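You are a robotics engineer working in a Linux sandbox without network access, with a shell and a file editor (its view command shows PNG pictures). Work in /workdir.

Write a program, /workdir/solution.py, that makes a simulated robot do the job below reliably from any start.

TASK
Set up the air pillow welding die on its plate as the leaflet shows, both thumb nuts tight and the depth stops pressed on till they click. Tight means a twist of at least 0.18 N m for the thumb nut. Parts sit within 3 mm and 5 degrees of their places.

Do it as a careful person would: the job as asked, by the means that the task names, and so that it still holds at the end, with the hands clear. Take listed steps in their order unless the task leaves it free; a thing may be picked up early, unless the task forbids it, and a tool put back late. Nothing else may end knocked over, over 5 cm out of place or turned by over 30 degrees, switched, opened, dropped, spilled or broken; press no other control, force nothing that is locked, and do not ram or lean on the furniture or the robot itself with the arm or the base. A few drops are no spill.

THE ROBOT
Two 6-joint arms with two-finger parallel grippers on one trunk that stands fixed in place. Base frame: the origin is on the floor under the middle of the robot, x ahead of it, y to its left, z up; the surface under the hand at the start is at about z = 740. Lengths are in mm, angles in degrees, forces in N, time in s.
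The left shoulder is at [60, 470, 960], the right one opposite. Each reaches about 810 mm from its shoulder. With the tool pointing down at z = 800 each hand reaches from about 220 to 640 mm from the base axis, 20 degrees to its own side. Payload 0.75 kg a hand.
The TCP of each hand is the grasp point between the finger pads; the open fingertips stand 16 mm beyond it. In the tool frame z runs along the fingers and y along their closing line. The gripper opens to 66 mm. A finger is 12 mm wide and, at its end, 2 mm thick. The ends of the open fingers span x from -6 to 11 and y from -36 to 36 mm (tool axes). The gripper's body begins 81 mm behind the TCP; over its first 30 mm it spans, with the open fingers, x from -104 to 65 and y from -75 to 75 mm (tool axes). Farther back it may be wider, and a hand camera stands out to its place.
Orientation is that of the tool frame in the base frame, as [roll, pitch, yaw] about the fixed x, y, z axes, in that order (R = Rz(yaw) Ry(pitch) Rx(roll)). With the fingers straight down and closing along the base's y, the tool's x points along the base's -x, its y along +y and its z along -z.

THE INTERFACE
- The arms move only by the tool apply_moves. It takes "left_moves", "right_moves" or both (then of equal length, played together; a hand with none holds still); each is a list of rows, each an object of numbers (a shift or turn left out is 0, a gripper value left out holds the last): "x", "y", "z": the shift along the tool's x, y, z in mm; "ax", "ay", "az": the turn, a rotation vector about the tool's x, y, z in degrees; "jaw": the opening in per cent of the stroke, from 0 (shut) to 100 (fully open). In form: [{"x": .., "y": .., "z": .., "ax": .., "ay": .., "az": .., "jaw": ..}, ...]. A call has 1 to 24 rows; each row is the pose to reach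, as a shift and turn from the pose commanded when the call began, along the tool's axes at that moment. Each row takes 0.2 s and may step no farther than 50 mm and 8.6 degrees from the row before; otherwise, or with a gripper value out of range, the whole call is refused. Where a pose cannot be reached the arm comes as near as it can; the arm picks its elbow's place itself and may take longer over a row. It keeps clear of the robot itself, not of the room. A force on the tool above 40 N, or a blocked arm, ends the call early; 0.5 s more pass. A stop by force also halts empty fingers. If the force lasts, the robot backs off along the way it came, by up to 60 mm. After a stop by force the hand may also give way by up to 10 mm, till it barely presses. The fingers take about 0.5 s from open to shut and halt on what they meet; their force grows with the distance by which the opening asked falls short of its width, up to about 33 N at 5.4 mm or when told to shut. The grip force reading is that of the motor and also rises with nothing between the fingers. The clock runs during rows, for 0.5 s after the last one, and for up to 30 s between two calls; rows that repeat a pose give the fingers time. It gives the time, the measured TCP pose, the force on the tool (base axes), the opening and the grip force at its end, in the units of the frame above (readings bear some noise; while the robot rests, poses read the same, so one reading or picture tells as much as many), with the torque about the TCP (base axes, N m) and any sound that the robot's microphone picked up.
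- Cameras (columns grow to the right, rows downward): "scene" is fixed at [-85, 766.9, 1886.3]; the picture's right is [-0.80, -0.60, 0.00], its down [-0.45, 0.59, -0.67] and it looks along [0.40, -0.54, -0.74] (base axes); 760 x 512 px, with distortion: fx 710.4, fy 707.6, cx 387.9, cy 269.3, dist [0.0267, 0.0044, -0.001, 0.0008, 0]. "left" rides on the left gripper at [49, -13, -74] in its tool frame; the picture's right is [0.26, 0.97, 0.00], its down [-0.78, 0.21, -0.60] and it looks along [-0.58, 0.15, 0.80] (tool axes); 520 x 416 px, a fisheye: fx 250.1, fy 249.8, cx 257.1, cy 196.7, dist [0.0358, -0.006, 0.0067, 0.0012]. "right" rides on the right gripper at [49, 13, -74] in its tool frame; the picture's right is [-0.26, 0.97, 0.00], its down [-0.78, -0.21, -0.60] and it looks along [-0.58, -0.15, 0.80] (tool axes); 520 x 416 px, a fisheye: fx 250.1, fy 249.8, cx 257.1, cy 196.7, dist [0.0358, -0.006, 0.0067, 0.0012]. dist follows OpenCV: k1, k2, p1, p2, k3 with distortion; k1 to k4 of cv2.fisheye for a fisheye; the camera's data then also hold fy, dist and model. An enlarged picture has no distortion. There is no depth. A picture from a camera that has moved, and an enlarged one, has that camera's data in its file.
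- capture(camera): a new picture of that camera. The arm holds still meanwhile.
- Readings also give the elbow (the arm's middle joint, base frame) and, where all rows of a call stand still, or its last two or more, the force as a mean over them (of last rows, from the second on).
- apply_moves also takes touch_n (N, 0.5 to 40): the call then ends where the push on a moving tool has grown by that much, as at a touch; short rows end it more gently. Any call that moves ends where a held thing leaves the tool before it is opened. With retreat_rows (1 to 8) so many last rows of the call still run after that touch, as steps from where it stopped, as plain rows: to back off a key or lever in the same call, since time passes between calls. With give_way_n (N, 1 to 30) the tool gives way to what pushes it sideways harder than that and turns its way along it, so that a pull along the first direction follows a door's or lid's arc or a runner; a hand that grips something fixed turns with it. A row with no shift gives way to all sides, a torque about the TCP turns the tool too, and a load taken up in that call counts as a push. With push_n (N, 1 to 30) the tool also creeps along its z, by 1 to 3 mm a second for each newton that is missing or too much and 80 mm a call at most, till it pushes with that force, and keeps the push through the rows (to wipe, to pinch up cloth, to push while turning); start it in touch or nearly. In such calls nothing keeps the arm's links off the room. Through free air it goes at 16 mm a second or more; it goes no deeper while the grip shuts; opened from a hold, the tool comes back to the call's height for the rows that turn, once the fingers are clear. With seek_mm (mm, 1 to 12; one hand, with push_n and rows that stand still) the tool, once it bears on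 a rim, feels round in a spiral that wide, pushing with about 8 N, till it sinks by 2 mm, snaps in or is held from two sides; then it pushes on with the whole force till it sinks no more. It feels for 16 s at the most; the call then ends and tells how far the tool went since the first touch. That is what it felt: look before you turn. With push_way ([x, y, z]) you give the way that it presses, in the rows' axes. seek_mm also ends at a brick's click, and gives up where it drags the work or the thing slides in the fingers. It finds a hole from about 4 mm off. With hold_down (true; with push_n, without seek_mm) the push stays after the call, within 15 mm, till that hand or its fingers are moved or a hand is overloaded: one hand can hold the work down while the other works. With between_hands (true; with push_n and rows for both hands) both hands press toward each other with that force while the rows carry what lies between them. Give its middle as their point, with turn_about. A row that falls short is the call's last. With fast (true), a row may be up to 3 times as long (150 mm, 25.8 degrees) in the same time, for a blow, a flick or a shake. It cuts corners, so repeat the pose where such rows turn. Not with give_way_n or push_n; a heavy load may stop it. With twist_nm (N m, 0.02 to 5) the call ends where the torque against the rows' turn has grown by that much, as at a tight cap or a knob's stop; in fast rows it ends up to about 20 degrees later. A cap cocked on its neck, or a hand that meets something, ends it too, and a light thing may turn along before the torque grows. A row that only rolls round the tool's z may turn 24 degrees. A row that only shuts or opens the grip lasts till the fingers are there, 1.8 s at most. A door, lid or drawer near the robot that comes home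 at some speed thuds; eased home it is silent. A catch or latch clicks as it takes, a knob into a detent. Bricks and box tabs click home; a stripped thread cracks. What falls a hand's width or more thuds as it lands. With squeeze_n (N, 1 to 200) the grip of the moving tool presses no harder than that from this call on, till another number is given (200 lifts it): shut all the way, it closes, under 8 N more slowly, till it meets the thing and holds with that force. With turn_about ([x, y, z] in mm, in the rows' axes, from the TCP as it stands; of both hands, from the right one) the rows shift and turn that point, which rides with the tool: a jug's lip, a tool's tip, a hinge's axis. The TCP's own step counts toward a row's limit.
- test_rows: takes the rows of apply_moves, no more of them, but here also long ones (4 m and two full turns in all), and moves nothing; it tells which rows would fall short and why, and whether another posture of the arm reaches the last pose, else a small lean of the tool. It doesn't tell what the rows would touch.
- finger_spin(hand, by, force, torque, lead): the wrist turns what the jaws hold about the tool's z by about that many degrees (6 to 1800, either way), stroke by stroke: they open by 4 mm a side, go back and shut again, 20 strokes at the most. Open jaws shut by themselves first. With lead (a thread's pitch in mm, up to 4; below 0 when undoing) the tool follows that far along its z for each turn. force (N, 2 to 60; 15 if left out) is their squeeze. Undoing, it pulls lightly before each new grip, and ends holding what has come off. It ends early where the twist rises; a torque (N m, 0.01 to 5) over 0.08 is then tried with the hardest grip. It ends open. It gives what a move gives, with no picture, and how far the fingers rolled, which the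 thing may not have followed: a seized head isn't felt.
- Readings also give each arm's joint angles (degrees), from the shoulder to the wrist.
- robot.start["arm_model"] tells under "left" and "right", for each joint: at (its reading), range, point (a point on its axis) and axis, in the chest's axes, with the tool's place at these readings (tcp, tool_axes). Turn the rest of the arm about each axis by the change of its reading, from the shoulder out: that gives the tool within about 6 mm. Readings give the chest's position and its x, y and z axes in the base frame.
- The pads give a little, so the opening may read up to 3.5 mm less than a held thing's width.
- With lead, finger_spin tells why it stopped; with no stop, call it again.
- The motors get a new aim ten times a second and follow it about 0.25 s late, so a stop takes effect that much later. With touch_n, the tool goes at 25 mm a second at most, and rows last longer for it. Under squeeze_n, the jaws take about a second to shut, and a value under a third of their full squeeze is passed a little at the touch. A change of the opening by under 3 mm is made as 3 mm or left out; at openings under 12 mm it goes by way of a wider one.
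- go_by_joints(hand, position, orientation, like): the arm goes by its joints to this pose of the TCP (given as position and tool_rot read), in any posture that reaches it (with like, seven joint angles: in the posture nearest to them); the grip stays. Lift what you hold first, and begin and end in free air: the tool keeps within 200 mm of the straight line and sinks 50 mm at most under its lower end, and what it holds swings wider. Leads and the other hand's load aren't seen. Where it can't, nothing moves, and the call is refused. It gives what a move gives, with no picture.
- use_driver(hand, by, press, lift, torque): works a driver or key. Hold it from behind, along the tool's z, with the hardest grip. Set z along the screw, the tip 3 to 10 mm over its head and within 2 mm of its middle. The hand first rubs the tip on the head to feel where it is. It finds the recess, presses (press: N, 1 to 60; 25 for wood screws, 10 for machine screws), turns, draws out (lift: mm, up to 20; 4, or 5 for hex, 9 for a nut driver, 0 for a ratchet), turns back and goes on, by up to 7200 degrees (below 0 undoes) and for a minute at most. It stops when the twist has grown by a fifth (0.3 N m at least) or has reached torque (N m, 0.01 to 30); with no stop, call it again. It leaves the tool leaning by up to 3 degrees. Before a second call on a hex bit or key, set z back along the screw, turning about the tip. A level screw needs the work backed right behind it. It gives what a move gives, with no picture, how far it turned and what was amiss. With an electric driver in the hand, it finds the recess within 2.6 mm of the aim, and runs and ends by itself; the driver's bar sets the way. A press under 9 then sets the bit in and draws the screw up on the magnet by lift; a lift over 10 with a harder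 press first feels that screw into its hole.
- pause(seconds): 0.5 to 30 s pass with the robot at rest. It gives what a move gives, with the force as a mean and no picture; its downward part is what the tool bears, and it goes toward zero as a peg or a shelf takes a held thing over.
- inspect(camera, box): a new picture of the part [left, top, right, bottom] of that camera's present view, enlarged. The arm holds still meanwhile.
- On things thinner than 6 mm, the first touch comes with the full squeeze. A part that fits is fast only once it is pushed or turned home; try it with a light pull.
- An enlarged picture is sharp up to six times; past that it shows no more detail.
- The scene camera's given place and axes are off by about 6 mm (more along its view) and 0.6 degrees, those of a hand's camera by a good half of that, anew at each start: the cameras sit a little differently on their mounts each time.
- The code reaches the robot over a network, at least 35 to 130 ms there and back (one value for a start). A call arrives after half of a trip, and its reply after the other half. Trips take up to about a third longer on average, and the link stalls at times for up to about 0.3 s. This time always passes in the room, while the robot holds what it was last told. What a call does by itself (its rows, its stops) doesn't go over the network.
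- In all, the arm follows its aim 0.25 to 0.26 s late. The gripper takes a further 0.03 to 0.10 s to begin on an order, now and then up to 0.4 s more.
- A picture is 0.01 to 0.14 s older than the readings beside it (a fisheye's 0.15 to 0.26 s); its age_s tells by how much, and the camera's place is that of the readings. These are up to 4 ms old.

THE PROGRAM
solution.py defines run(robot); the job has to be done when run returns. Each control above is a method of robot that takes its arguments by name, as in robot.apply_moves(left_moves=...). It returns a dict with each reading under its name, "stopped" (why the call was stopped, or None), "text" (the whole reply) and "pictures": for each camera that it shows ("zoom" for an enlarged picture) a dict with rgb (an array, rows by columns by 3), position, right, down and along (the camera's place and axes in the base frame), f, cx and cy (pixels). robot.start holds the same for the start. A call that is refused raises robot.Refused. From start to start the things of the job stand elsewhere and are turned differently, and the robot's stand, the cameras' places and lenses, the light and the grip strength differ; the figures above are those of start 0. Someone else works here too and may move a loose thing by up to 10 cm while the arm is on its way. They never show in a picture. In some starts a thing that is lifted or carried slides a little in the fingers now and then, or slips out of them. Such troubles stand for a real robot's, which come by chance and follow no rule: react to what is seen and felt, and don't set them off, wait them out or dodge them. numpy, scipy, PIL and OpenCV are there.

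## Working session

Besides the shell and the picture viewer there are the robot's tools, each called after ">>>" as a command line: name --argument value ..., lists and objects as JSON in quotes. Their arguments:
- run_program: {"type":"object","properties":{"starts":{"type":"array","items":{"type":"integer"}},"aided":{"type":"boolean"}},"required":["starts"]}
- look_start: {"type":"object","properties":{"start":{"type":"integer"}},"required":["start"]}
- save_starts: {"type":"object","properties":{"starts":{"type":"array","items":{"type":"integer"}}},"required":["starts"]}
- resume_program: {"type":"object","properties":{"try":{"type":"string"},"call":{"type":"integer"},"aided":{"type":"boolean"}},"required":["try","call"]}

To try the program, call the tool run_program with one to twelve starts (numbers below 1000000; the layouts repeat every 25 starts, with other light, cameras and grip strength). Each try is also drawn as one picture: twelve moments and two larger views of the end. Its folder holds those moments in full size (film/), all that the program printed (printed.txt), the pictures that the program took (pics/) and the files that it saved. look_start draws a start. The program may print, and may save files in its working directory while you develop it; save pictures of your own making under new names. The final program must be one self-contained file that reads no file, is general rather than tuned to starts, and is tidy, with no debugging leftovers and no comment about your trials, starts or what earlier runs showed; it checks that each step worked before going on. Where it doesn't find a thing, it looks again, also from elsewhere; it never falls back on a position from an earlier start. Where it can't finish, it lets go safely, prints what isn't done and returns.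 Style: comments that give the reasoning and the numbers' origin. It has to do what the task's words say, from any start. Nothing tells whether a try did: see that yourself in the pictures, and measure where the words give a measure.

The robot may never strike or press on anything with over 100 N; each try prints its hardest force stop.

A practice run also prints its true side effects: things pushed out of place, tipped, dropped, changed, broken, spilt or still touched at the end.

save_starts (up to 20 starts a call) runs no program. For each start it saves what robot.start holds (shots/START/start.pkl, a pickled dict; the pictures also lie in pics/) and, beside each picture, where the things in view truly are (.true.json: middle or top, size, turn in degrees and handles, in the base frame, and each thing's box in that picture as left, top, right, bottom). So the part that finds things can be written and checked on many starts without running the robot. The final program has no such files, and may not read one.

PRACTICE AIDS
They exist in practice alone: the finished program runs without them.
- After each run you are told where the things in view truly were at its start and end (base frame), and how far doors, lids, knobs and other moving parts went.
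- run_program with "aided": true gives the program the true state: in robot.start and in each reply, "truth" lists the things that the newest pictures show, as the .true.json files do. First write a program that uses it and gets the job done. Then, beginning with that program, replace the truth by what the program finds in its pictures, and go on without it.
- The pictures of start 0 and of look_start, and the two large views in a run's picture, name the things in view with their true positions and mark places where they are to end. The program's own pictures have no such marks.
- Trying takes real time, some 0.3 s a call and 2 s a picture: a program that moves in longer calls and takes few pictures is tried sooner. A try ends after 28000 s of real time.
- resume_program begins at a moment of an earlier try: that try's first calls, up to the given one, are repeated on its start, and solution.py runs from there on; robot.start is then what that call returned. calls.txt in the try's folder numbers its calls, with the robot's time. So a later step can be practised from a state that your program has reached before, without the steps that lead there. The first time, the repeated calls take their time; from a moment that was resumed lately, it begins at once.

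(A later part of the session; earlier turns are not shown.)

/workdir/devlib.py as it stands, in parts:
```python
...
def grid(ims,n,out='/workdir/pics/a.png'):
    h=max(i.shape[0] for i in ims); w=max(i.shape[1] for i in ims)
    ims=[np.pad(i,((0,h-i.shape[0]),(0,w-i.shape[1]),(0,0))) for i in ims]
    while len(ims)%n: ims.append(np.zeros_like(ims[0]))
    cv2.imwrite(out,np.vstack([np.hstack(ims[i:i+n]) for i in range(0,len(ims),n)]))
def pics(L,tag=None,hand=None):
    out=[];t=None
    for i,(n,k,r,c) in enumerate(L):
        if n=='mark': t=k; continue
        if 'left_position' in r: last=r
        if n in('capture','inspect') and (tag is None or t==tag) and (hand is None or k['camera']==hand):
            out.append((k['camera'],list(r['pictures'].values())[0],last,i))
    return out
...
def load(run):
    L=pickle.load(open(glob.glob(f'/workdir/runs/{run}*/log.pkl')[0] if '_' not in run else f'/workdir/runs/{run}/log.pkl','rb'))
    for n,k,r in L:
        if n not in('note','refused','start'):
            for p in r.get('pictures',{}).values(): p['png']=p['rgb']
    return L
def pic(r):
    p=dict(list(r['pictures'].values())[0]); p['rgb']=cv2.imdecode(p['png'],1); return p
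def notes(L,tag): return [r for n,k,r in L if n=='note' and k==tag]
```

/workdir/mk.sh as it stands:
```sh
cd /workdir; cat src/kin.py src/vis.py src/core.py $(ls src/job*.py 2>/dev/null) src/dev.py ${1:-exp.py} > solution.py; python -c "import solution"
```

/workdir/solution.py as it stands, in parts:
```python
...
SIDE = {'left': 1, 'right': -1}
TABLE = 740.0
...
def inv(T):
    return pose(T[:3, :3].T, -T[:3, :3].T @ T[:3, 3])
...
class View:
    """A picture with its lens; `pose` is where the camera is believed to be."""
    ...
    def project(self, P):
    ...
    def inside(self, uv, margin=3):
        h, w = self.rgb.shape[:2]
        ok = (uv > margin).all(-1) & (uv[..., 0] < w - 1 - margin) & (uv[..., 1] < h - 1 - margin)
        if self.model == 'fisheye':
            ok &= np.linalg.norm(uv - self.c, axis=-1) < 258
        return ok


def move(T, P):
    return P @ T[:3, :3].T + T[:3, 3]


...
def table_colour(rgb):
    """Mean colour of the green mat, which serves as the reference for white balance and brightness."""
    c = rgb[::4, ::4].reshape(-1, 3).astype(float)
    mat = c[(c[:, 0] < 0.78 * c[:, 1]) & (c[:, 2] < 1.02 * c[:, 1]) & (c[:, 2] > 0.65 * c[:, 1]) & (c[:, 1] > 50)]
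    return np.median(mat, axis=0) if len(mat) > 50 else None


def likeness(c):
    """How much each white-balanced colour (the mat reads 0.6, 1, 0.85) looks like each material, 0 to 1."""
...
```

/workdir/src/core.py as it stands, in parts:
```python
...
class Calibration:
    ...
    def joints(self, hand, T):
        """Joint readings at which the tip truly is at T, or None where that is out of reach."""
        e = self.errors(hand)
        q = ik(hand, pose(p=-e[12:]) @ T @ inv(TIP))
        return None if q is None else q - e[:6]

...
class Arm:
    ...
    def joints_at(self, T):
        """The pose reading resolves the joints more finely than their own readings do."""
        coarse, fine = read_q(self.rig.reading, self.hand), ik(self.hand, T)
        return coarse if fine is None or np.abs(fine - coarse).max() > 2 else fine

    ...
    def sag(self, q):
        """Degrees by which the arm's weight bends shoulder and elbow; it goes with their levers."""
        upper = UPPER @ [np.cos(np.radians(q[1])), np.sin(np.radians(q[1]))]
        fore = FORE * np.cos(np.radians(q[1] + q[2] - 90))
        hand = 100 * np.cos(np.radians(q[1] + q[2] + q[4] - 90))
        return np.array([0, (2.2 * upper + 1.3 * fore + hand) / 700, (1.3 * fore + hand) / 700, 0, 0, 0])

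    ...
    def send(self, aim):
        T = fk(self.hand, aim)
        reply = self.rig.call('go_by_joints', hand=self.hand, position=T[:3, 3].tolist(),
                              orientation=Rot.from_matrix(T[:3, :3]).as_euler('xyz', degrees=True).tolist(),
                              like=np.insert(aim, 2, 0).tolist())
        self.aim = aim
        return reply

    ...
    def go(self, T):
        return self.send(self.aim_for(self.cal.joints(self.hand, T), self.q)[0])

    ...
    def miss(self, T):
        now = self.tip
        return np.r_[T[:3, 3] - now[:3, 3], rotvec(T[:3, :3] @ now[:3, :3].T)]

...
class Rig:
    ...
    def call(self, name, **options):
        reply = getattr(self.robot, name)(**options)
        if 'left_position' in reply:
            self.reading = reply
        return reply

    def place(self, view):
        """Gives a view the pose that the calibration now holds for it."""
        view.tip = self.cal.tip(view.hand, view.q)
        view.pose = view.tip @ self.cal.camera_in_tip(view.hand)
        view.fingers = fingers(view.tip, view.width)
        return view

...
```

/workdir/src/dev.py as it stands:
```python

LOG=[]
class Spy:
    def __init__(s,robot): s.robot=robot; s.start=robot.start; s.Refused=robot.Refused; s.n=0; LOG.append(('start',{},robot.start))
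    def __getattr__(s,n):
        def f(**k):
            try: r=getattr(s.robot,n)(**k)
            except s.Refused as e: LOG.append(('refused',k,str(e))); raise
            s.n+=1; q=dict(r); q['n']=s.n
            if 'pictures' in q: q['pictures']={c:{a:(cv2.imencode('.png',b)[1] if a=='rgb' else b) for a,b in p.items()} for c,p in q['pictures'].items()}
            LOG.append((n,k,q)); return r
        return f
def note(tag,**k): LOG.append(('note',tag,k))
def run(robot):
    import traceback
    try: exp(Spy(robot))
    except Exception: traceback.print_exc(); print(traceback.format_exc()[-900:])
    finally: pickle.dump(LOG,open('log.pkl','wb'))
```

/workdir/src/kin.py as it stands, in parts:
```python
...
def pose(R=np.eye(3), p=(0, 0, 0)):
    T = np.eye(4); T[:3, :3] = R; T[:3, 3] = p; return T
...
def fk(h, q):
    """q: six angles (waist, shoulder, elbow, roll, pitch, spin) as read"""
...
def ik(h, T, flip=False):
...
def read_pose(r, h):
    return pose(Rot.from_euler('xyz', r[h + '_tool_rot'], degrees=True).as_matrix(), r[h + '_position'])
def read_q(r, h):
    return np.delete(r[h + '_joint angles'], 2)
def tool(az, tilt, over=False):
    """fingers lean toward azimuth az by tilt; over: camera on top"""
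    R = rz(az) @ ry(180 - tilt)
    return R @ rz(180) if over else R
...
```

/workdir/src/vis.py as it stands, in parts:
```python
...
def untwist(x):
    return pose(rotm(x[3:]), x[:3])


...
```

```bash
cd /workdir; cat > t9.py <<'E'
exec(open('devlib.py').read())
L=load('009_start1'); h='left'
rows=[]; aim=None
for n,k,r in L:
    if n=='go_by_joints' and k['hand']==h: aim=np.delete(k['like'],2); 
    elif n=='apply_moves' and h+'_moves' in k:
        rr=k[h+'_moves'][-1]; aim=ik(h,fk(h,aim)@untwist(np.array([rr[a] for a in('x','y','z','ax','ay','az')])))
    else: continue
    rows.append((n[0],r['time_s'],aim,ik(h,read_pose(r,h))))
for i in range(68,96):
    n,t,a,q=rows[i]; _,t0,a0,q0=rows[i-1]
    print(i,n,'%.1f'%(t-t0),' | '.join('%5.2f %5.2f %5.2f'%(a[j]-a0[j],q[j]-q0[j],q[j]-a[j]) for j in (0,1,2,3,4)))
E
python t9.py
```

```text
68 g 0.9  0.01  0.01  0.10 |  0.19  0.26  0.70 | -0.55 -0.19  0.83 |  0.13  0.06 -0.25 | -0.14  0.10  0.40
69 g 0.9 -0.17 -0.03  0.25 |  0.03  0.16  0.83 |  1.10  0.53  0.26 |  0.03  0.12 -0.16 | -0.71 -1.01  0.10
70 g 0.9  0.10 -0.01  0.13 | -1.24 -0.06  2.01 | -0.17  0.29  0.71 | -0.49 -0.30  0.04 |  0.75  0.60 -0.06
71 g 0.8  0.00 -0.01  0.12 | -0.07 -0.01  2.08 | -0.41 -0.35  0.77 |  0.43  0.41  0.02 | -0.48 -0.09  0.34
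72 g 0.9  0.00  0.01  0.12 | -0.13  0.00  2.21 |  0.60 -0.04  0.13 | -0.42 -0.22  0.22 | -0.14 -0.29  0.19
73 g 0.8 -0.00 -0.03  0.09 | -0.14 -0.22  2.13 |  0.17  0.59  0.54 |  0.13 -0.07  0.02 |  0.40 -0.03 -0.24
74 g 0.9  0.41  0.09 -0.24 |  1.46  0.12  0.80 | -1.04 -0.21  1.38 |  0.11 -0.03 -0.11 |  0.25 -0.21 -0.70
75 g 0.9 -0.58 -0.01  0.34 | -0.32 -0.05  1.07 |  1.18 -0.58 -0.39 |  0.21  0.08 -0.25 | -0.89  0.55  0.74
76 g 0.9 -0.16 -0.27  0.22 |  0.32 -0.01  0.74 |  1.00  1.50  0.10 |  0.06  0.23 -0.08 | -0.83 -1.44  0.14
77 g 0.8  0.64  0.17 -0.24 |  0.13  0.22  0.82 | -1.65 -0.81  0.94 | -0.47 -0.38  0.01 |  0.92  0.83  0.04
78 g 0.9 -0.11  0.05 -0.08 | -1.47 -0.06  2.23 |  1.09  0.61  0.47 |  0.43 -0.05 -0.47 | -0.40 -0.61 -0.17
79 g 0.9 -0.35 -0.02  0.25 | -0.10 -0.07  2.25 | -0.91 -0.19  1.19 |  0.33  0.73 -0.07 |  0.71  0.64 -0.23
80 g 0.8 -0.03 -0.04  0.23 | -0.02 -0.13  2.15 | -0.17 -0.61  0.76 | -0.69 -0.54  0.08 | -0.43  0.13  0.33
81 g 0.9  0.13  0.00  0.10 |  1.54  0.13  0.73 |  1.35  0.90  0.31 |  0.30  0.16 -0.06 | -0.86 -1.19 -0.00
82 g 0.9  0.02 -0.02  0.06 |  0.20  0.01  0.54 |  0.25  0.22  0.28 | -0.28 -0.25 -0.03 | -0.06 -0.03  0.03
83 g 0.9  0.34  0.01 -0.27 |  0.39  0.54  0.68 |  0.36  0.00 -0.08 |  0.42  0.09 -0.35 | -0.49 -0.06  0.46
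84 g 0.8  0.03  0.06 -0.23 | -1.55 -0.01  2.22 |  0.75  0.72 -0.11 |  0.12  0.19 -0.29 | -0.88 -0.99  0.35
85 g 0.9 -0.50 -0.01  0.26 |  1.60  0.03  0.65 |  0.27  1.00  0.62 | -0.31 -0.04 -0.01 | -0.34 -0.94 -0.25
86 g 0.9 -0.03 -0.08  0.20 |  0.18  0.08  0.55 | -0.98 -0.29  1.31 | -0.00  0.01 -0.00 |  0.41  0.36 -0.30
87 g 1.0  0.58  0.11 -0.27 | -2.83 -1.11  2.27 | -10.12 -10.25  1.17 | -0.26 -0.37 -0.11 | 10.89 11.08 -0.10
88 g 1.1  0.00  0.05 -0.21 |  2.08  0.52  0.71 |  7.67  6.50  0.01 |  0.41  0.35 -0.17 | -7.53 -7.07  0.36
89 a 1.1 -0.12  0.01 -0.09 | -1.73 -0.10  2.34 | -0.00  0.39  0.40 | -0.28 -0.33 -0.22 |  0.00  0.09  0.45
90 a 1.0 -0.32 -0.01  0.22 | -0.06 -0.01  2.39 |  0.23 -0.06  0.12 |  0.43  0.34 -0.31 | -0.57 -0.58  0.43
91 a 1.1  0.09 -0.02  0.11 | -0.12 -0.23  2.27 |  0.35  0.49  0.25 | -0.35  0.00  0.04 |  0.75  0.56  0.24
92 a 1.1  0.00  0.03  0.13 |  1.91 -0.02  0.35 | -1.27 -0.02  1.49 | -0.20 -0.28 -0.04 | -0.73 -1.01 -0.04
93 a 1.0 -0.11 -0.04  0.21 |  0.27  0.54  0.61 | -0.25 -0.74  1.01 |  0.42  0.42 -0.04 |  0.78  0.83 -0.00
94 a 1.1  0.11  0.02  0.12 | -2.00 -0.39  2.22 |  1.31  0.89  0.58 | -0.49 -0.47 -0.02 | -0.54 -0.91 -0.36
95 a 1.0  0.40 -0.01 -0.30 |  1.64 -0.06  0.53 |  0.31  0.69  0.96 |  0.42  0.25 -0.20 | -0.05 -0.15 -0.47
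```

```bash
cd /workdir; cat > exp.py <<'E'

def exp(robot):
    rig=Rig(robot); h='left'; a=rig.arms[h]
    rig.arms['right'].go(pose(tool(0,0),[280,-480,960]))
    T=pose(tool(0,0),[330,120,860]); a.go(pose(p=(0,0,40))@T); a.go(T)
    def st(tag,aim,how='g'):
        if how=='g': a.send(aim)
        elif how=='a': a.rows([aim])
        else: rig.call('pause',seconds=0.5)
        note('st',what=tag,how=how,aim=a.aim.copy(),q=a.q,qr=read_q(rig.reading,h),t=rig.reading['time_s'])
    base=a.aim.copy()
    for i in range(4): st('same',base)
    for how in 'ga':
      for j in (2,4):
        e=np.eye(6)[j]
        for k in list(range(1,8))+list(range(6,-5,-1)): st('j%d'%j,base+0.25*k*e,how)
        st('back',base,how)
    for k in range(8):
        aim=base+np.array([0,0,1,0,-1,0])*(-1)**k*0.8
        st('alt',aim); st('alt',aim,'p')
E
sh mk.sh
```

```text
(no output)
```

>>> run_program --starts '[1]' --aided true

```text
start 1: the program ran to its end; ended at 89 s after 99 calls; force stops 0; side effects: none; picture: runs/010_start1/film.png
truly, at the start (base frame, mm): die plate middle [555.0, 0.0, 759.0], turned -90.0 degrees; corner rule middle [383.0, 369.0, 757.0], turned -58.0 degrees; corner rule middle [537.0, 356.0, 757.0], turned 14.0 degrees; corner rule middle [446.0, -384.0, 757.0], turned -87.0 degrees; corner rule middle [543.0, -428.0, 757.0], turned 66.0 degrees; long rule middle [571.0, 236.0, 757.0], turned -3.0 degrees; short rule middle [424.0, -213.0, 757.0], turned 1.0 degrees; clamp bar middle [450.0, -274.0, 745.0], turned -69.0 degrees; long rule middle [503.0, 298.0, 757.0], turned -1.0 degrees; short rule middle [612.0, -227.0, 757.0], turned 6.0 degrees; clamp bar middle [525.0, -335.0, 745.0], turned -90.0 degrees; valve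 ring middle [557.0, 446.0, 753.0], turned -114.0 degrees; quilting button middle [474.0, 426.0, 753.0], turned -88.0 degrees; quilting button middle [695.0, 145.0, 753.0], turned -86.0 degrees; quilting button middle [618.0, -289.0, 753.0], turned -123.0 degrees; thumb nut middle [682.0, 340.0, 747.0], turned -123.0 degrees
truly, at the end (base frame, mm): die plate middle [555.0, 0.0, 759.0], turned -90.0 degrees; corner rule middle [383.0, 369.0, 757.0], turned -58.0 degrees; corner rule middle [537.0, 356.0, 757.0], turned 14.0 degrees; corner rule middle [446.0, -384.0, 757.0], turned -87.0 degrees; corner rule middle [543.0, -428.0, 757.0], turned 66.0 degrees; long rule middle [571.0, 236.0, 757.0], turned -3.0 degrees; short rule middle [424.0, -213.0, 757.0], turned 1.0 degrees; clamp bar middle [450.0, -274.0, 745.0], turned -69.0 degrees; long rule middle [503.0, 298.0, 757.0], turned -1.0 degrees; short rule middle [612.0, -227.0, 757.0], turned 6.0 degrees; clamp bar middle [525.0, -335.0, 745.0], turned -90.0 degrees; valve ring middle [557.0, 446.0, 753.0], turned -114.0 degrees; quilting button middle [474.0, 426.0, 753.0], turned -88.0 degrees; quilting button middle [695.0, 145.0, 753.0], turned -86.0 degrees; quilting button middle [618.0, -289.0, 753.0], turned -123.0 degrees; thumb nut middle [682.0, 340.0, 747.0], turned -123.0 degrees
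```

```bash
cd /workdir; cat > t9.py <<'E'
exec(open('devlib.py').read())
S=notes(load('010'),'st'); b=S[0]['aim']
for n in S: print(n['what'],n['how'],'%.2f'%(n['aim']-b)[[2,4]][int(n['what']=='j4')],' '.join('%5.2f'%x for x in (n['q']-b)[:5]))
E
python t9.py | pr -2 -t -w 110 -l 200
```

```text
same g 0.00  0.21  0.47	 0.14 -0.02  0.18	       j2 a 1.75  0.07	0.78  1.99 -0.26 -0.24
same g 0.00  0.20  0.47	 0.17 -0.02  0.15	       j2 a 1.50  0.04	0.74  2.09 -0.22 -0.02
same g 0.00  0.16  0.51	 0.14  0.06  0.20	       j2 a 1.25  0.04	0.73  2.11 -0.24 -0.16
same g 0.00  0.18  0.55	 0.10 -0.00  0.28	       j2 a 1.00  0.03	0.75  1.99 -0.08 -0.08
j2 g 0.25  0.14	 0.58  0.21  0.06  0.07		       j2 a 0.75  0.06	0.73  1.96 -0.10 -0.18
j2 g 0.50  0.19	 0.59  0.81  0.04 -0.18		       j2 a 0.50  0.04	0.76  1.51  0.02 -0.06
j2 g 0.75  0.18	 0.62  0.83  0.06 -0.09		       j2 a 0.25  0.02	0.78  1.06  0.07  0.15
j2 g 1.00  0.14	 0.58  1.33  0.18 -0.21		       j2 a 0.00  0.04	0.80  0.84 -0.01 -0.20
j2 g 1.25  0.15	 0.57  1.52 -0.11 -0.22		       j2 a -0.25  0.04	 0.75  0.57  0.01  0.26
j2 g 1.50  0.12	 0.58  1.62  0.09 -0.07		       j2 a -0.50  0.04	 0.80  0.34  0.10  0.00
j2 g 1.75  0.13	 0.59  1.91  0.13 -0.09		       j2 a -0.75  0.04	 0.76  0.27  0.08 -0.03
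j2 g 1.50  0.16	 0.62  1.91  0.07  0.10		       j2 a -1.00  0.02	 0.82 -0.27 -0.27  0.19
j2 g 1.25  0.14	 0.59  1.92  0.10  0.26		       back a 0.00  0.03  0.80	0.18 -0.00 -0.05
j2 g 1.00  0.10	 0.63  1.64  0.14  0.29		       j4 a 0.25  0.01	0.82  0.29  0.02 -0.04
j2 g 0.75  0.12	 0.62  1.41  0.04  0.33		       j4 a 0.50  0.01	0.82  0.36  0.09  0.45
j2 g 0.50  0.10	 0.62  1.14  0.09  0.37		       j4 a 0.75 -0.00	0.81  0.41  0.09  0.42
j2 g 0.25  0.10	 0.64  0.90  0.05  0.31		       j4 a 1.00  0.01	0.80  0.46 -0.16  0.84
j2 g 0.00  0.08	 0.69  0.58  0.09  0.36		       j4 a 1.25  0.01	0.81  0.46 -0.16  0.82
j2 g -0.25  0.07  0.70	0.29  0.05  0.37	       j4 a 1.50  0.01	0.79  0.46 -0.07  1.54
j2 g -0.50  0.04  0.69	0.28  0.12  0.31	       j4 a 1.75  0.04	0.85  0.39 -0.13  1.63
j2 g -0.75  0.08  0.68	0.12 -0.04 -0.15	       j4 a 1.50  0.04	0.85  0.39 -0.13  1.63
j2 g -1.00  0.07  0.67 -0.11  0.03  0.01	       j4 a 1.25  0.04	0.84  0.40 -0.15  1.49
back g 0.00  0.08  0.68	 0.15 -0.02 -0.03	       j4 a 1.00  0.00	0.81  0.44 -0.11  1.26
j4 g 0.25  0.09	 0.69  0.19 -0.00  0.05		       j4 a 0.75  0.05	0.86  0.35 -0.16  0.88
j4 g 0.50  0.06	 0.66  0.22  0.12  0.39		       j4 a 0.50 -0.01	0.88  0.33 -0.11  0.66
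j4 g 0.75  0.09	 0.64  0.36  0.06  0.35		       j4 a 0.25  0.01	0.81  0.45 -0.13  0.47
j4 g 1.00  0.04	 0.64  0.41 -0.02  0.88		       j4 a 0.00 -0.02	0.81  0.41 -0.08  0.30
j4 g 1.25  0.04	 0.67  0.37 -0.00  1.04		       j4 a -0.25 -0.01	 0.85  0.35 -0.10  0.17
j4 g 1.50  0.04	 0.67  0.40  0.06  1.42		       j4 a -0.50  0.04	 0.86  0.37 -0.18 -0.42
j4 g 1.75  0.04	 0.73  0.31  0.07  1.60		       j4 a -0.75 -0.02	 0.82  0.44 -0.08 -0.89
j4 g 1.50  0.03	 0.72  0.33  0.07  1.58		       j4 a -1.00 -0.03	 0.84  0.43 -0.08 -0.90
j4 g 1.25  0.06	 0.67  0.42 -0.01  1.48		       back a 0.00 -0.03  0.87	0.40 -0.00 -0.34
j4 g 1.00  0.02	 0.67  0.43  0.08  1.03		       alt g 0.80  0.02	 0.84  0.97 -0.00 -0.88
j4 g 0.75  0.02	 0.68  0.43  0.08  1.02		       alt p 0.80  0.02	 0.83  1.03 -0.00 -0.93
j4 g 0.50  0.06	 0.73  0.37  0.03  0.62		       alt g -0.80  0.01  0.82	0.38 -0.06  0.45
j4 g 0.25  0.03	 0.73  0.33  0.06  0.29		       alt p -0.80  0.01  0.83	0.28 -0.06  0.54
j4 g 0.00  0.03	 0.74  0.34  0.06  0.27		       alt g 0.80 -0.02	 0.83  0.98 -0.00 -0.87
j4 g -0.25  0.05  0.73	0.35 -0.00 -0.15	       alt p 0.80 -0.02	 0.81  1.05 -0.00 -0.92
j4 g -0.50  0.05  0.74	0.36 -0.00 -0.17	       alt g -0.80  0.04  0.81	0.39 -0.06  0.46
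j4 g -0.75  0.04  0.75	0.36  0.03 -0.54	       alt p -0.80  0.04  0.81	0.34 -0.06  0.50
j4 g -1.00  0.03  0.75	0.33 -0.01 -0.78	       alt g 0.80 -0.04	 0.84  0.94 -0.00 -0.84
back g 0.00  0.02  0.72	 0.38  0.15 -0.18	       alt p 0.80 -0.04	 0.83  0.99 -0.00 -0.89
j2 a 0.25  0.00	 0.74  0.36 -0.07 -0.09		       alt g -0.80 -0.00  0.80	0.53  0.02  0.38
j2 a 0.50  0.03	 0.78  0.63 -0.12 -0.17		       alt p -0.80  0.03  0.80	0.42 -0.06  0.43
j2 a 0.75  0.06	 0.75  0.75 -0.06  0.16		       alt g 0.80  0.01	 0.84  1.01 -0.00 -0.92
j2 a 1.00 -0.00	 0.81  1.22 -0.02 -0.11		       alt p 0.80  0.01	 0.85  1.07 -0.00 -0.98
j2 a 1.25  0.06	 0.73  1.50 -0.05  0.06		       alt g -0.80 -0.02  0.85	0.38  0.02  0.48
j2 a 1.50  0.05	 0.74  1.54 -0.05  0.02		       alt p -0.80  0.02  0.83	0.35 -0.06  0.47
```

```bash
cd /workdir; cat > exp.py <<'E'

def exp(robot):
    rig=Rig(robot); h='left'; a=rig.arms[h]
    rig.arms['right'].go(pose(tool(0,0),[280,-480,960]))
    T=pose(tool(0,0),[400,80,860]); a.go(pose(p=(0,0,40))@T); a.go(T)
    base=a.q-a.sag(a.q); rng=np.random.default_rng(0)
    for how in 'gae':
        for k in range(40):
            aim=base+rng.choice([-1,1],6)*(a.PLAY+rng.uniform(0,.35,6))
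            if how=='g': a.send(aim)
            elif how=='a': a.rows([aim])
            else: a.rows([aim+(a.aim-aim)*f for f in (.5,.3,.17,.09,.04,.015,0)])
            q=a.q; rig.call('pause',seconds=0.5)
            note('st',how=how,aim=aim,q=q,q2=a.q,base=base,sag=a.sag(q))
E
sh mk.sh
```

```text
(no output)
```

>>> run_program --starts '[1]' --aided true

```text
start 1: the program ran to its end; ended at 294 s after 243 calls; force stops 0; side effects: none; picture: runs/011_start1/film.png
truly, at the start (base frame, mm): die plate middle [555.0, 0.0, 759.0], turned -90.0 degrees; corner rule middle [383.0, 369.0, 757.0], turned -58.0 degrees; corner rule middle [537.0, 356.0, 757.0], turned 14.0 degrees; corner rule middle [446.0, -384.0, 757.0], turned -87.0 degrees; corner rule middle [543.0, -428.0, 757.0], turned 66.0 degrees; long rule middle [571.0, 236.0, 757.0], turned -3.0 degrees; short rule middle [424.0, -213.0, 757.0], turned 1.0 degrees; clamp bar middle [450.0, -274.0, 745.0], turned -69.0 degrees; long rule middle [503.0, 298.0, 757.0], turned -1.0 degrees; short rule middle [612.0, -227.0, 757.0], turned 6.0 degrees; clamp bar middle [525.0, -335.0, 745.0], turned -90.0 degrees; valve ring middle [557.0, 446.0, 753.0], turned -114.0 degrees; quilting button middle [474.0, 426.0, 753.0], turned -88.0 degrees; quilting button middle [695.0, 145.0, 753.0], turned -86.0 degrees; quilting button middle [618.0, -289.0, 753.0], turned -123.0 degrees; thumb nut middle [682.0, 340.0, 747.0], turned -123.0 degrees
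truly, at the end (base frame, mm): die plate middle [555.0, 0.0, 759.0], turned -90.0 degrees; corner rule middle [383.0, 369.0, 757.0], turned -58.0 degrees; corner rule middle [537.0, 356.0, 757.0], turned 14.0 degrees; corner rule middle [446.0, -384.0, 757.0], turned -87.0 degrees; corner rule middle [543.0, -428.0, 757.0], turned 66.0 degrees; long rule middle [571.0, 236.0, 757.0], turned -3.0 degrees; short rule middle [424.0, -213.0, 757.0], turned 1.0 degrees; clamp bar middle [450.0, -274.0, 745.0], turned -69.0 degrees; long rule middle [503.0, 298.0, 757.0], turned -1.0 degrees; short rule middle [612.0, -227.0, 757.0], turned 6.0 degrees; clamp bar middle [525.0, -335.0, 745.0], turned -90.0 degrees; valve ring middle [557.0, 446.0, 753.0], turned -114.0 degrees; quilting button middle [474.0, 426.0, 753.0], turned -88.0 degrees; quilting button middle [695.0, 145.0, 753.0], turned -86.0 degrees; quilting button middle [618.0, -289.0, 753.0], turned -123.0 degrees; thumb nut middle [682.0, 340.0, 747.0], turned -123.0 degrees
```

```bash
cd /workdir; cat > t9.py <<'E'
exec(open('devlib.py').read())
S=notes(load('011'),'st')
for how in 'gae':
    s=[n for n in S if n['how']==how]; A=np.array([n['aim'] for n in s]); Q=np.array([n['q'] for n in s]); Q2=np.array([n['q2'] for n in s])
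    print(how,'pause drift rms',np.sqrt(((Q2-Q)**2).mean(0)),'max',np.abs(Q2-Q).max(0))
    for j in range(6):
        d=Q[1:,j]-Q2[:-1,j]; e=(Q-A)[1:,j]; w=np.sign(A[1:,j]-s[0]['base'][j]); rev=w!=np.sign(A[:-1,j]-s[0]['base'][j])
        print('  j',j,' '.join('%s e=%.2f sd %.2f (n%d)'%(t,e[m].mean(),e[m].std(),m.sum()) for t,m in (('+',rev&(w>0)),('-',rev&(w<0)))))
print(s[0]['sag'])
s=[n for n in S if n['how']=='e']
for n0,n in zip(s[:14],s[1:]): print(' | '.join('%5.2f %5.2f %5.2f'%(n['aim'][j]-n0['aim'][j],n['q'][j]-n0['q2'][j],n['q'][j]-n['aim'][j]) for j in range(5)))
E
python t9.py
```

```text
g pause drift rms [0.04 0.1  0.14 0.07 0.16 0.06] max [0.1  0.3  0.48 0.22 0.66 0.25]
  j 0 + e=-0.26 sd 0.04 (n11) - e=0.23 sd 0.05 (n12)
  j 1 + e=0.41 sd 0.08 (n12) - e=2.10 sd 0.13 (n13)
  j 2 + e=0.13 sd 0.15 (n11) - e=1.03 sd 0.16 (n12)
  j 3 + e=-0.21 sd 0.12 (n10) - e=0.10 sd 0.09 (n9)
  j 4 + e=-0.24 sd 0.12 (n11) - e=0.16 sd 0.17 (n10)
  j 5 + e=-0.33 sd 0.11 (n12) - e=0.29 sd 0.15 (n11)
a pause drift rms [0.04 0.11 0.09 0.08 0.16 0.08] max [0.09 0.41 0.19 0.27 0.52 0.25]
  j 0 + e=-0.28 sd 0.08 (n9) - e=0.22 sd 0.06 (n10)
  j 1 + e=0.22 sd 0.15 (n10) - e=2.09 sd 0.17 (n11)
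  j 2 + e=0.48 sd 0.54 (n6) - e=1.07 sd 0.25 (n5)
  j 3 + e=-0.16 sd 0.10 (n11) - e=0.16 sd 0.11 (n11)
  j 4 + e=-0.18 sd 0.24 (n11) - e=0.08 sd 0.29 (n11)
  j 5 + e=-0.28 sd 0.09 (n9) - e=0.24 sd 0.15 (n8)
e pause drift rms [0.01 0.03 0.06 0.04 0.06 0.05] max [0.03 0.06 0.12 0.14 0.16 0.13]
  j 0 + e=-0.30 sd 0.10 (n8) - e=0.24 sd 0.05 (n8)
  j 1 + e=0.43 sd 0.10 (n9) - e=2.08 sd 0.13 (n8)
  j 2 + e=0.28 sd 0.14 (n10) - e=0.71 sd 0.17 (n10)
  j 3 + e=-0.14 sd 0.14 (n9) - e=0.15 sd 0.12 (n9)
  j 4 + e=0.02 sd 0.33 (n10) - e=0.02 sd 0.22 (n11)
  j 5 + e=-0.25 sd 0.15 (n10) - e=0.20 sd 0.20 (n10)
[0.   1.26 0.53 0.   0.   0.  ]
 0.99  0.59 -0.34 | -0.14 -0.08  1.78 | -1.71 -1.77  0.58 | -0.15  0.04  0.08 | -0.89 -0.13  0.48
-0.06  0.09 -0.18 | -0.03 -0.07  1.75 |  0.27  0.30  0.52 | -0.13 -0.18  0.03 |  1.19  0.42 -0.22
-0.88 -0.45  0.26 | -0.04 -0.06  1.71 | -0.20 -0.14  0.59 |  0.28  0.22 -0.03 | -0.30  0.27  0.35
 0.98  0.30 -0.42 |  0.16  0.01  1.57 |  0.21 -0.06  0.24 | -1.08 -0.66  0.39 | -0.87 -1.05  0.24
-1.17 -0.53  0.22 |  1.62  0.67  0.61 | -0.05  0.21  0.53 |  0.14 -0.12  0.13 |  0.95  0.89  0.17
 0.27  0.00 -0.06 | -0.03  0.03  0.68 |  0.05 -0.00  0.49 |  0.08 -0.01  0.04 | -0.12 -0.17  0.10
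 0.93  0.75 -0.25 | -1.60 -0.16  2.15 | -0.09  0.01  0.54 |  0.02 -0.08 -0.05 |  0.34  0.08  0.01
-1.06 -0.55  0.25 |  0.05 -0.14  1.90 |  1.39  1.21  0.40 |  0.70  0.57 -0.10 |  0.01 -0.18 -0.24
 1.00  0.42 -0.34 |  1.54  0.05  0.40 | -1.38 -0.85  0.92 | -0.71 -0.41  0.20 | -0.15  0.19  0.11
-0.87 -0.37  0.14 | -1.60 -0.05  1.91 |  0.02 -0.13  0.85 | -0.03 -0.15  0.15 |  0.10  0.19  0.08
-0.08 -0.10  0.12 |  1.86  0.38  0.45 | -0.11 -0.09  0.76 |  0.66  0.62  0.11 | -0.85 -1.11 -0.08
-0.23 -0.10  0.24 | -0.21  0.00  0.68 |  0.21  0.08  0.60 | -0.58 -0.62  0.07 | -0.23 -0.33 -0.17
 0.15  0.02  0.11 |  0.11  0.09  0.66 | -0.09 -0.10  0.64 | -0.10 -0.19 -0.03 |  0.79  0.51 -0.49
-0.13 -0.02  0.20 | -0.19  0.02  0.86 |  1.44  0.96  0.20 |  0.87  0.80 -0.10 | -0.63 -0.17 -0.08
```

```bash
cd /workdir; cat > t9.py <<'E'
exec(open('devlib.py').read())
S=notes(load('011'),'st')
for how in 'gae':
    s=[n for n in S if n['how']==how]; A=np.array([n['aim'] for n in s]); Q=np.array([n['q2'] for n in s])
    print(how)
    for j in range(6):
        e=(Q-A)[1:,j]; w=np.sign(A[1:,j]-s[0]['base'][j]); rev=w!=np.sign(A[:-1,j]-s[0]['base'][j])
        print('  j',j,' '.join('%s e=%.2f sd %.2f (n%d)'%(t,e[m].mean(),e[m].std(),m.sum()) for t,m in (('+',rev&(w>0)),('-',rev&(w<0)))))
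s=[n for n in S if n['how']=='g']
for n0,n in zip(s[:22],s[1:]): print(' | '.join('%5.2f %5.2f %5.2f %5.2f'%(n['aim'][j]-n0['aim'][j],n['q'][j]-n0['q2'][j],n['q2'][j]-n['q'][j],n['q2'][j]-n['aim'][j]) for j in range(5)))
E
python t9.py
```

```text
g
  j 0 + e=-0.23 sd 0.06 (n11) - e=0.19 sd 0.05 (n12)
  j 1 + e=0.50 sd 0.12 (n12) - e=2.03 sd 0.11 (n13)
  j 2 + e=0.25 sd 0.19 (n11) - e=0.90 sd 0.16 (n12)
  j 3 + e=-0.12 sd 0.12 (n10) - e=0.10 sd 0.09 (n9)
  j 4 + e=-0.12 sd 0.20 (n11) - e=0.08 sd 0.13 (n10)
  j 5 + e=-0.29 sd 0.13 (n12) - e=0.25 sd 0.14 (n11)
a
  j 0 + e=-0.24 sd 0.10 (n9) - e=0.19 sd 0.08 (n10)
  j 1 + e=0.33 sd 0.19 (n10) - e=1.97 sd 0.15 (n11)
  j 2 + e=0.52 sd 0.52 (n6) - e=1.01 sd 0.22 (n5)
  j 3 + e=-0.12 sd 0.13 (n11) - e=0.10 sd 0.12 (n11)
  j 4 + e=-0.12 sd 0.18 (n11) - e=0.11 sd 0.22 (n11)
  j 5 + e=-0.22 sd 0.11 (n9) - e=0.22 sd 0.18 (n8)
e
  j 0 + e=-0.29 sd 0.11 (n8) - e=0.23 sd 0.05 (n8)
  j 1 + e=0.44 sd 0.11 (n9) - e=2.06 sd 0.12 (n8)
  j 2 + e=0.31 sd 0.13 (n10) - e=0.67 sd 0.19 (n10)
  j 3 + e=-0.14 sd 0.14 (n9) - e=0.15 sd 0.12 (n9)
  j 4 + e=0.01 sd 0.31 (n10) - e=0.01 sd 0.24 (n11)
  j 5 + e=-0.26 sd 0.18 (n10) - e=0.19 sd 0.18 (n10)
 0.29  0.46  0.01 -0.15 | -0.27  0.01  0.03  0.74 | -1.67 -1.09 -0.11  0.87 |  0.71  0.08  0.00 -0.41 |  1.06  1.15  0.08  0.00
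-0.94 -0.51 -0.04  0.25 | -1.69 -0.20 -0.12  2.10 |  0.03  0.05  0.09  0.97 | -0.72 -0.27 -0.01  0.03 | -0.94 -0.75 -0.10  0.08
 0.88  0.36  0.00 -0.28 |  1.81  0.12  0.30  0.70 |  0.18 -0.21 -0.04  0.54 |  0.91  0.67  0.13 -0.07 |  0.82  0.42  0.66  0.33
-0.97 -0.42 -0.08  0.19 | -1.78 -0.29 -0.20  1.99 |  1.26  0.62  0.30  0.20 | -0.04 -0.11  0.06 -0.07 | -0.80 -0.82 -0.32 -0.00
 0.10  0.01 -0.00  0.10 |  1.93  0.30  0.03  0.38 | -1.49 -0.44 -0.05  1.20 | -0.73 -0.63  0.00  0.03 |  0.93  0.67  0.02 -0.23
 0.91  0.55  0.01 -0.25 | -1.81 -0.24 -0.05  1.91 |  1.39  0.51  0.07  0.38 | -0.06 -0.07 -0.00  0.02 | -0.24 -0.20 -0.02 -0.21
-0.21  0.00  0.00 -0.04 |  1.85  0.46 -0.01  0.51 |  0.11  0.08  0.08  0.43 |  0.10  0.06  0.00 -0.03 |  0.15  0.32 -0.07 -0.11
-0.82 -0.49 -0.04  0.25 | -1.99 -0.48 -0.01  2.00 | -1.58 -0.86 -0.14  1.00 |  0.81  0.59  0.14 -0.10 | -0.88 -0.82  0.00 -0.05
 0.00 -0.00  0.03  0.27 | -0.04 -0.08 -0.01  1.95 |  0.10 -0.06 -0.06  0.79 | -0.01 -0.01 -0.08 -0.19 |  0.12  0.13  0.00 -0.03
 1.05  0.51  0.06 -0.21 |  2.04  0.41  0.03  0.35 |  1.68  1.19  0.19  0.49 | -0.27 -0.00  0.01  0.09 |  0.88  0.67 -0.08 -0.32
-1.18 -0.71 -0.05  0.21 | -0.02  0.19  0.01  0.57 | -1.53 -1.01 -0.04  0.96 | -0.68 -0.81  0.07  0.03 | -1.00 -0.55 -0.05  0.07
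 0.89  0.50  0.04 -0.14 | -2.01 -0.49 -0.10  2.00 |  1.20  0.28  0.21  0.25 |  0.89  0.55  0.22 -0.08 | -0.02 -0.25 -0.05 -0.20
-0.73 -0.40 -0.03  0.16 |  0.10 -0.09  0.03  1.84 | -1.44 -0.51 -0.14  1.04 | -0.07  0.01  0.00 -0.00 |  0.77  0.75  0.11 -0.12
 0.02  0.00 -0.01  0.14 |  1.80  0.45 -0.02  0.47 |  0.14 -0.16  0.07  0.81 | -0.92 -0.82 -0.01  0.09 | -0.79 -0.46 -0.18  0.03
-0.23 -0.01 -0.10  0.26 | -1.77 -0.36 -0.02  1.87 |  0.00 -0.05 -0.03  0.72 |  0.93  0.52  0.16 -0.16 |  0.99  0.60  0.18 -0.19
 1.22  0.68  0.02 -0.27 | -0.02 -0.06 -0.04  1.79 | -0.10  0.07  0.01  0.90 | -0.20  0.00  0.07  0.12 | -0.17 -0.01 -0.04 -0.08
-1.22 -0.81 -0.06  0.08 |  1.63  0.20 -0.06  0.30 |  1.69  1.11  0.25  0.56 | -0.46 -0.37  0.08  0.29 |  0.01 -0.15 -0.12 -0.36
 0.22  0.04  0.01 -0.09 | -1.58  0.08 -0.02  1.93 | -1.70 -1.53 -0.01  0.72 |  0.77  0.31  0.07 -0.10 |  0.05  0.65 -0.04  0.21
 1.02  0.84  0.05 -0.21 |  1.82  0.24  0.15  0.51 |  1.64  1.09  0.02  0.20 | -1.08 -0.73 -0.06  0.19 | -1.00 -1.30  0.04 -0.04
-0.07 -0.02  0.00 -0.15 | -0.03 -0.06  0.02  0.50 | -0.18  0.24 -0.02  0.60 |  0.20 -0.02  0.01 -0.01 |  1.14  0.89  0.14 -0.16
-0.05 -0.01  0.01 -0.10 | -0.22  0.01  0.02  0.75 |  0.29  0.00 -0.02  0.29 | -0.06  0.02  0.00  0.06 | -0.32 -0.01 -0.00  0.15
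-0.12  0.02 -0.00  0.04 |  0.20 -0.02  0.01  0.53 | -0.28  0.20  0.01  0.78 |  0.84  0.50  0.16 -0.12 |  0.21 -0.42  0.26 -0.22
```

```bash
cd /workdir; cat > exp.py <<'E'

def exp(robot):
    rig=Rig(robot); h='left'; a=rig.arms[h]; s=1
    rig.arms['right'].go(pose(tool(0,0),[280,-480,960]))
    rng=np.random.default_rng(1)
    for p,az,t in [((300,120,860),0,0),((400,0,860),-90,5),((430,130,860),45,0)]:
        for mode in ('step','run12','run30','rows12'):
            T=pose(tool(az*s,t),np.array(p)+rng.normal(0,3,3))
            up=pose(p=(0,0,40))@T; a.go(up)
            goal=a.cal.joints(h,T)
            if mode=='step':
                a.go(T)
                for i in range(10):
                    rig.call('pause',seconds=.5); q=a.q; note('servo',p=p,mode=mode,miss=a.miss(T),i=i)
                    d=goal-q; e=q-a.aim-a.sag(q)
                    # slack left before the joint starts to move
                    slack=np.maximum(0.85*a.PLAY*[.8,1.05,.7,.5,.4,.8]+np.sign(d)*e,0)*np.sign(d)*(np.abs(d)>.03)
                    a.send(a.aim+slack+0.8*d)
            else:
                L=int(mode[-2:]); back=a.cal.joints(h,pose(p=(0,0,L))@T)-goal
                way=np.where(np.abs(back)>.05,-np.sign(back),1)
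                aim=goal-a.sag(goal)+way*a.PLAY
                off=back-way*(2*a.PLAY+0.3)
                for i in range(7):
                    a.send(aim+off)
                    if mode[:3]=='run': a.send(aim)
                    else: a.rows([aim+off*f for f in (.75,.5,.3,.15,.05,0)])
                    rig.call('pause',seconds=.5); note('servo',p=p,mode=mode,miss=a.miss(T),i=i,dq=goal-a.q)
                    aim=aim+(goal-a.q)*(1 if i==0 else .6)
E
sh mk.sh; cat > t8.py <<'E'
exec(open('devlib.py').read())
L=load(sys.argv[1]); line=''
for n in notes(L,'servo'):
    m=n['miss']
    if n['i']==0: print(line); line='%d %s:'%(n['p'][0],n['mode'])
    line+=' %.1f/%.1f'%(np.hypot(*m[:2]),m[2])
print(line)
for mode in ('run12','run30','rows12'): print(mode,np.sqrt(np.mean([n['dq']**2 for n in notes(L,'servo') if n['mode']==mode and n['i']>1],0)))
E
```

```text
(no output)
```

>>> run_program --starts '[1]' --aided true

```text
start 1: the program ran to its end; ended at 290 s after 265 calls; force stops 0; side effects: none; picture: runs/012_start1/film.png
truly, at the start (base frame, mm): die plate middle [555.0, 0.0, 759.0], turned -90.0 degrees; corner rule middle [383.0, 369.0, 757.0], turned -58.0 degrees; corner rule middle [537.0, 356.0, 757.0], turned 14.0 degrees; corner rule middle [446.0, -384.0, 757.0], turned -87.0 degrees; corner rule middle [543.0, -428.0, 757.0], turned 66.0 degrees; long rule middle [571.0, 236.0, 757.0], turned -3.0 degrees; short rule middle [424.0, -213.0, 757.0], turned 1.0 degrees; clamp bar middle [450.0, -274.0, 745.0], turned -69.0 degrees; long rule middle [503.0, 298.0, 757.0], turned -1.0 degrees; short rule middle [612.0, -227.0, 757.0], turned 6.0 degrees; clamp bar middle [525.0, -335.0, 745.0], turned -90.0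 degrees; valve ring middle [557.0, 446.0, 753.0], turned -114.0 degrees; quilting button middle [474.0, 426.0, 753.0], turned -88.0 degrees; quilting button middle [695.0, 145.0, 753.0], turned -86.0 degrees; quilting button middle [618.0, -289.0, 753.0], turned -123.0 degrees; thumb nut middle [682.0, 340.0, 747.0], turned -123.0 degrees
truly, at the end (base frame, mm): die plate middle [555.0, 0.0, 759.0], turned -90.0 degrees; corner rule middle [383.0, 369.0, 757.0], turned -58.0 degrees; corner rule middle [537.0, 356.0, 757.0], turned 14.0 degrees; corner rule middle [446.0, -384.0, 757.0], turned -87.0 degrees; corner rule middle [543.0, -428.0, 757.0], turned 66.0 degrees; long rule middle [571.0, 236.0, 757.0], turned -3.0 degrees; short rule middle [424.0, -213.0, 757.0], turned 1.0 degrees; clamp bar middle [450.0, -274.0, 745.0], turned -69.0 degrees; long rule middle [503.0, 298.0, 757.0], turned -1.0 degrees; short rule middle [612.0, -227.0, 757.0], turned 6.0 degrees; clamp bar middle [525.0, -335.0, 745.0], turned -90.0 degrees; valve ring middle [557.0, 446.0, 753.0], turned -114.0 degrees; quilting button middle [474.0, 426.0, 753.0], turned -88.0 degrees; quilting button middle [695.0, 145.0, 753.0], turned -86.0 degrees; quilting button middle [618.0, -289.0, 753.0], turned -123.0 degrees; thumb nut middle [682.0, 340.0, 747.0], turned -123.0 degrees
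```

```bash
cd /workdir; python t8.py 012
```

```text
300 step: 0.7/1.1 0.7/2.3 0.6/-0.3 0.2/1.0 0.3/-0.1 0.3/-0.2 0.5/-0.3 0.9/-0.4 0.8/-0.3 1.1/1.1
300 run12: 0.4/0.8 1.1/1.0 0.8/0.2 0.2/-0.6 0.4/-0.3 1.1/0.7 0.6/-0.4
300 run30: 0.9/1.3 0.4/-0.3 0.3/0.5 0.8/0.2 0.5/-0.1 0.3/0.1 0.3/-0.7
300 rows12: 1.5/2.1 0.2/-0.8 0.3/0.0 1.2/0.3 0.3/0.3 0.6/-0.9 1.0/-0.4
400 step: 0.6/-0.4 1.5/1.9 0.4/-0.1 0.4/0.8 0.6/0.9 0.6/0.6 1.5/-0.0 1.1/0.0 0.8/-0.5 0.2/-0.7
400 run12: 1.4/1.3 1.2/1.4 0.5/-1.3 1.2/2.4 1.6/-3.5 0.9/-0.9 0.5/0.6
400 run30: 1.2/0.2 2.8/3.8 2.1/-3.0 0.6/-0.6 0.5/-0.7 0.6/-0.4 0.3/0.1
400 rows12: 1.7/-1.2 0.8/2.0 1.0/-0.3 0.5/0.6 0.2/-0.6 1.6/2.1 1.3/1.5
430 step: 0.6/0.8 1.2/0.9 0.3/0.5 1.2/0.3 0.8/-0.8 0.6/-0.3 0.6/1.4 1.1/0.7 0.4/-0.1 0.3/0.8
430 run12: 1.8/2.0 1.1/-1.0 0.6/-0.3 0.7/0.1 0.4/0.2 0.9/-0.8 0.8/1.0
430 run30: 1.5/0.9 0.3/0.5 0.7/-0.9 0.3/0.3 0.3/-0.2 0.4/0.4 0.5/-0.5
430 rows12: 2.5/4.4 2.1/-4.0 0.8/0.5 0.7/-0.6 0.9/-0.8 0.1/-0.7 0.9/-1.4
run12 [0.05 0.14 0.22 0.13 0.22 0.21]
run30 [0.09 0.09 0.21 0.14 0.16 0.23]
rows12 [0.07 0.1  0.23 0.1  0.18 0.2 ]
```

```bash
cd /workdir
cat >> devlib.py <<'E'
exec(open('/workdir/src/core.py').read())
def replay_views(L,x=None):
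    """all hand views with final calibration"""
    class R: start=L[0][2]
    rig=Rig(R); V=[]; rig.cal.x=x; mats={}
    for i,(n,k,r) in enumerate(L):
        if n in('note','refused'): continue
        if 'left_position' in r: rig.reading=r
        if n in('capture','inspect') and k['camera'] in SIDE:
            h=k['camera']; p=pic(r)
            if n=='capture':
                m=table_colour(p['rgb']); mats[h]=mats[h] if m is None else m
            v=View(p,mat=mats[h]); v.hand=h; v.width=rig.arms[h].width; v.q=rig.arms[h].joints_at(v.given@inv(rig.cal.mount[h])); v.i=i; v.n=r['n']; v.truth=r.get('truth')
            V.append(rig.place(v))
    return rig,V
E
cat > t10.py <<'E'
exec(open('devlib.py').read())
ims=[]
for run in ('009_start1','009_start2'):
    L=load(run); rig,V=replay_views(L,notes(L,'survey')[-1]['x'])
    V=[v for v in V if v.zoom<1.1]; V=V[1:8]+V[12:19]
    X,Y=np.meshgrid(np.arange(220,900,2.),np.arange(600,-600,-2.),indexing='ij')
    t=time.time(); names=['brass','blue','red','pale']
    for z in (4,20):
        pro=np.zeros((4,)+X.shape); con=np.zeros(X.shape)
        for v in V:
            P=np.stack([X,Y,0*X+TABLE+z],-1); uv=v.project(P).astype(np.float32)
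            like=likeness(v.rgb*v.gain)
            free=np.ones(v.rgb.shape[:2],np.uint8)
            for pieces,T in v.fingers:
                for p in pieces:
                    a,b=p.points[p.edges[:,0]],p.points[p.edges[:,1]]
                    u=v.project(move(T,np.vstack([a+(b-a)*k for k in np.linspace(0,1,6)])))
                    cv2.fillConvexPoly(free,cv2.convexHull(u.astype(np.int32)),0)
            free=cv2.erode(free,np.ones((7,7)))
            w=v.inside(uv)*cv2.remap(free,uv[...,0],uv[...,1],0)*(np.linalg.norm(P-v.pose[:3,3],axis=-1)<430)
            for i,n in enumerate(names): pro[i]+=w*cv2.remap(like[n].astype(np.float32),uv[...,0],uv[...,1],1)
            con+=w*cv2.remap((like['green']*((v.rgb*v.gain)[...,1]>.45)).astype(np.float32),uv[...,0],uv[...,1],1)
        im=np.zeros(X.shape+(3,),np.uint8); im[...,1]=np.minimum(con*15,90)
        for i,c in enumerate([(0,200,255),(255,100,0),(0,0,255),(255,255,255)]):
            im[(pro[i]>1.2)&(con<0.25*pro[i])&(pro[i]==pro.max(0))]=c
        ims.append(im[::-1])
    print(time.time()-t)
grid(ims,2)
E
python t10.py
```

```text
2.237537384033203
2.7782459259033203
```

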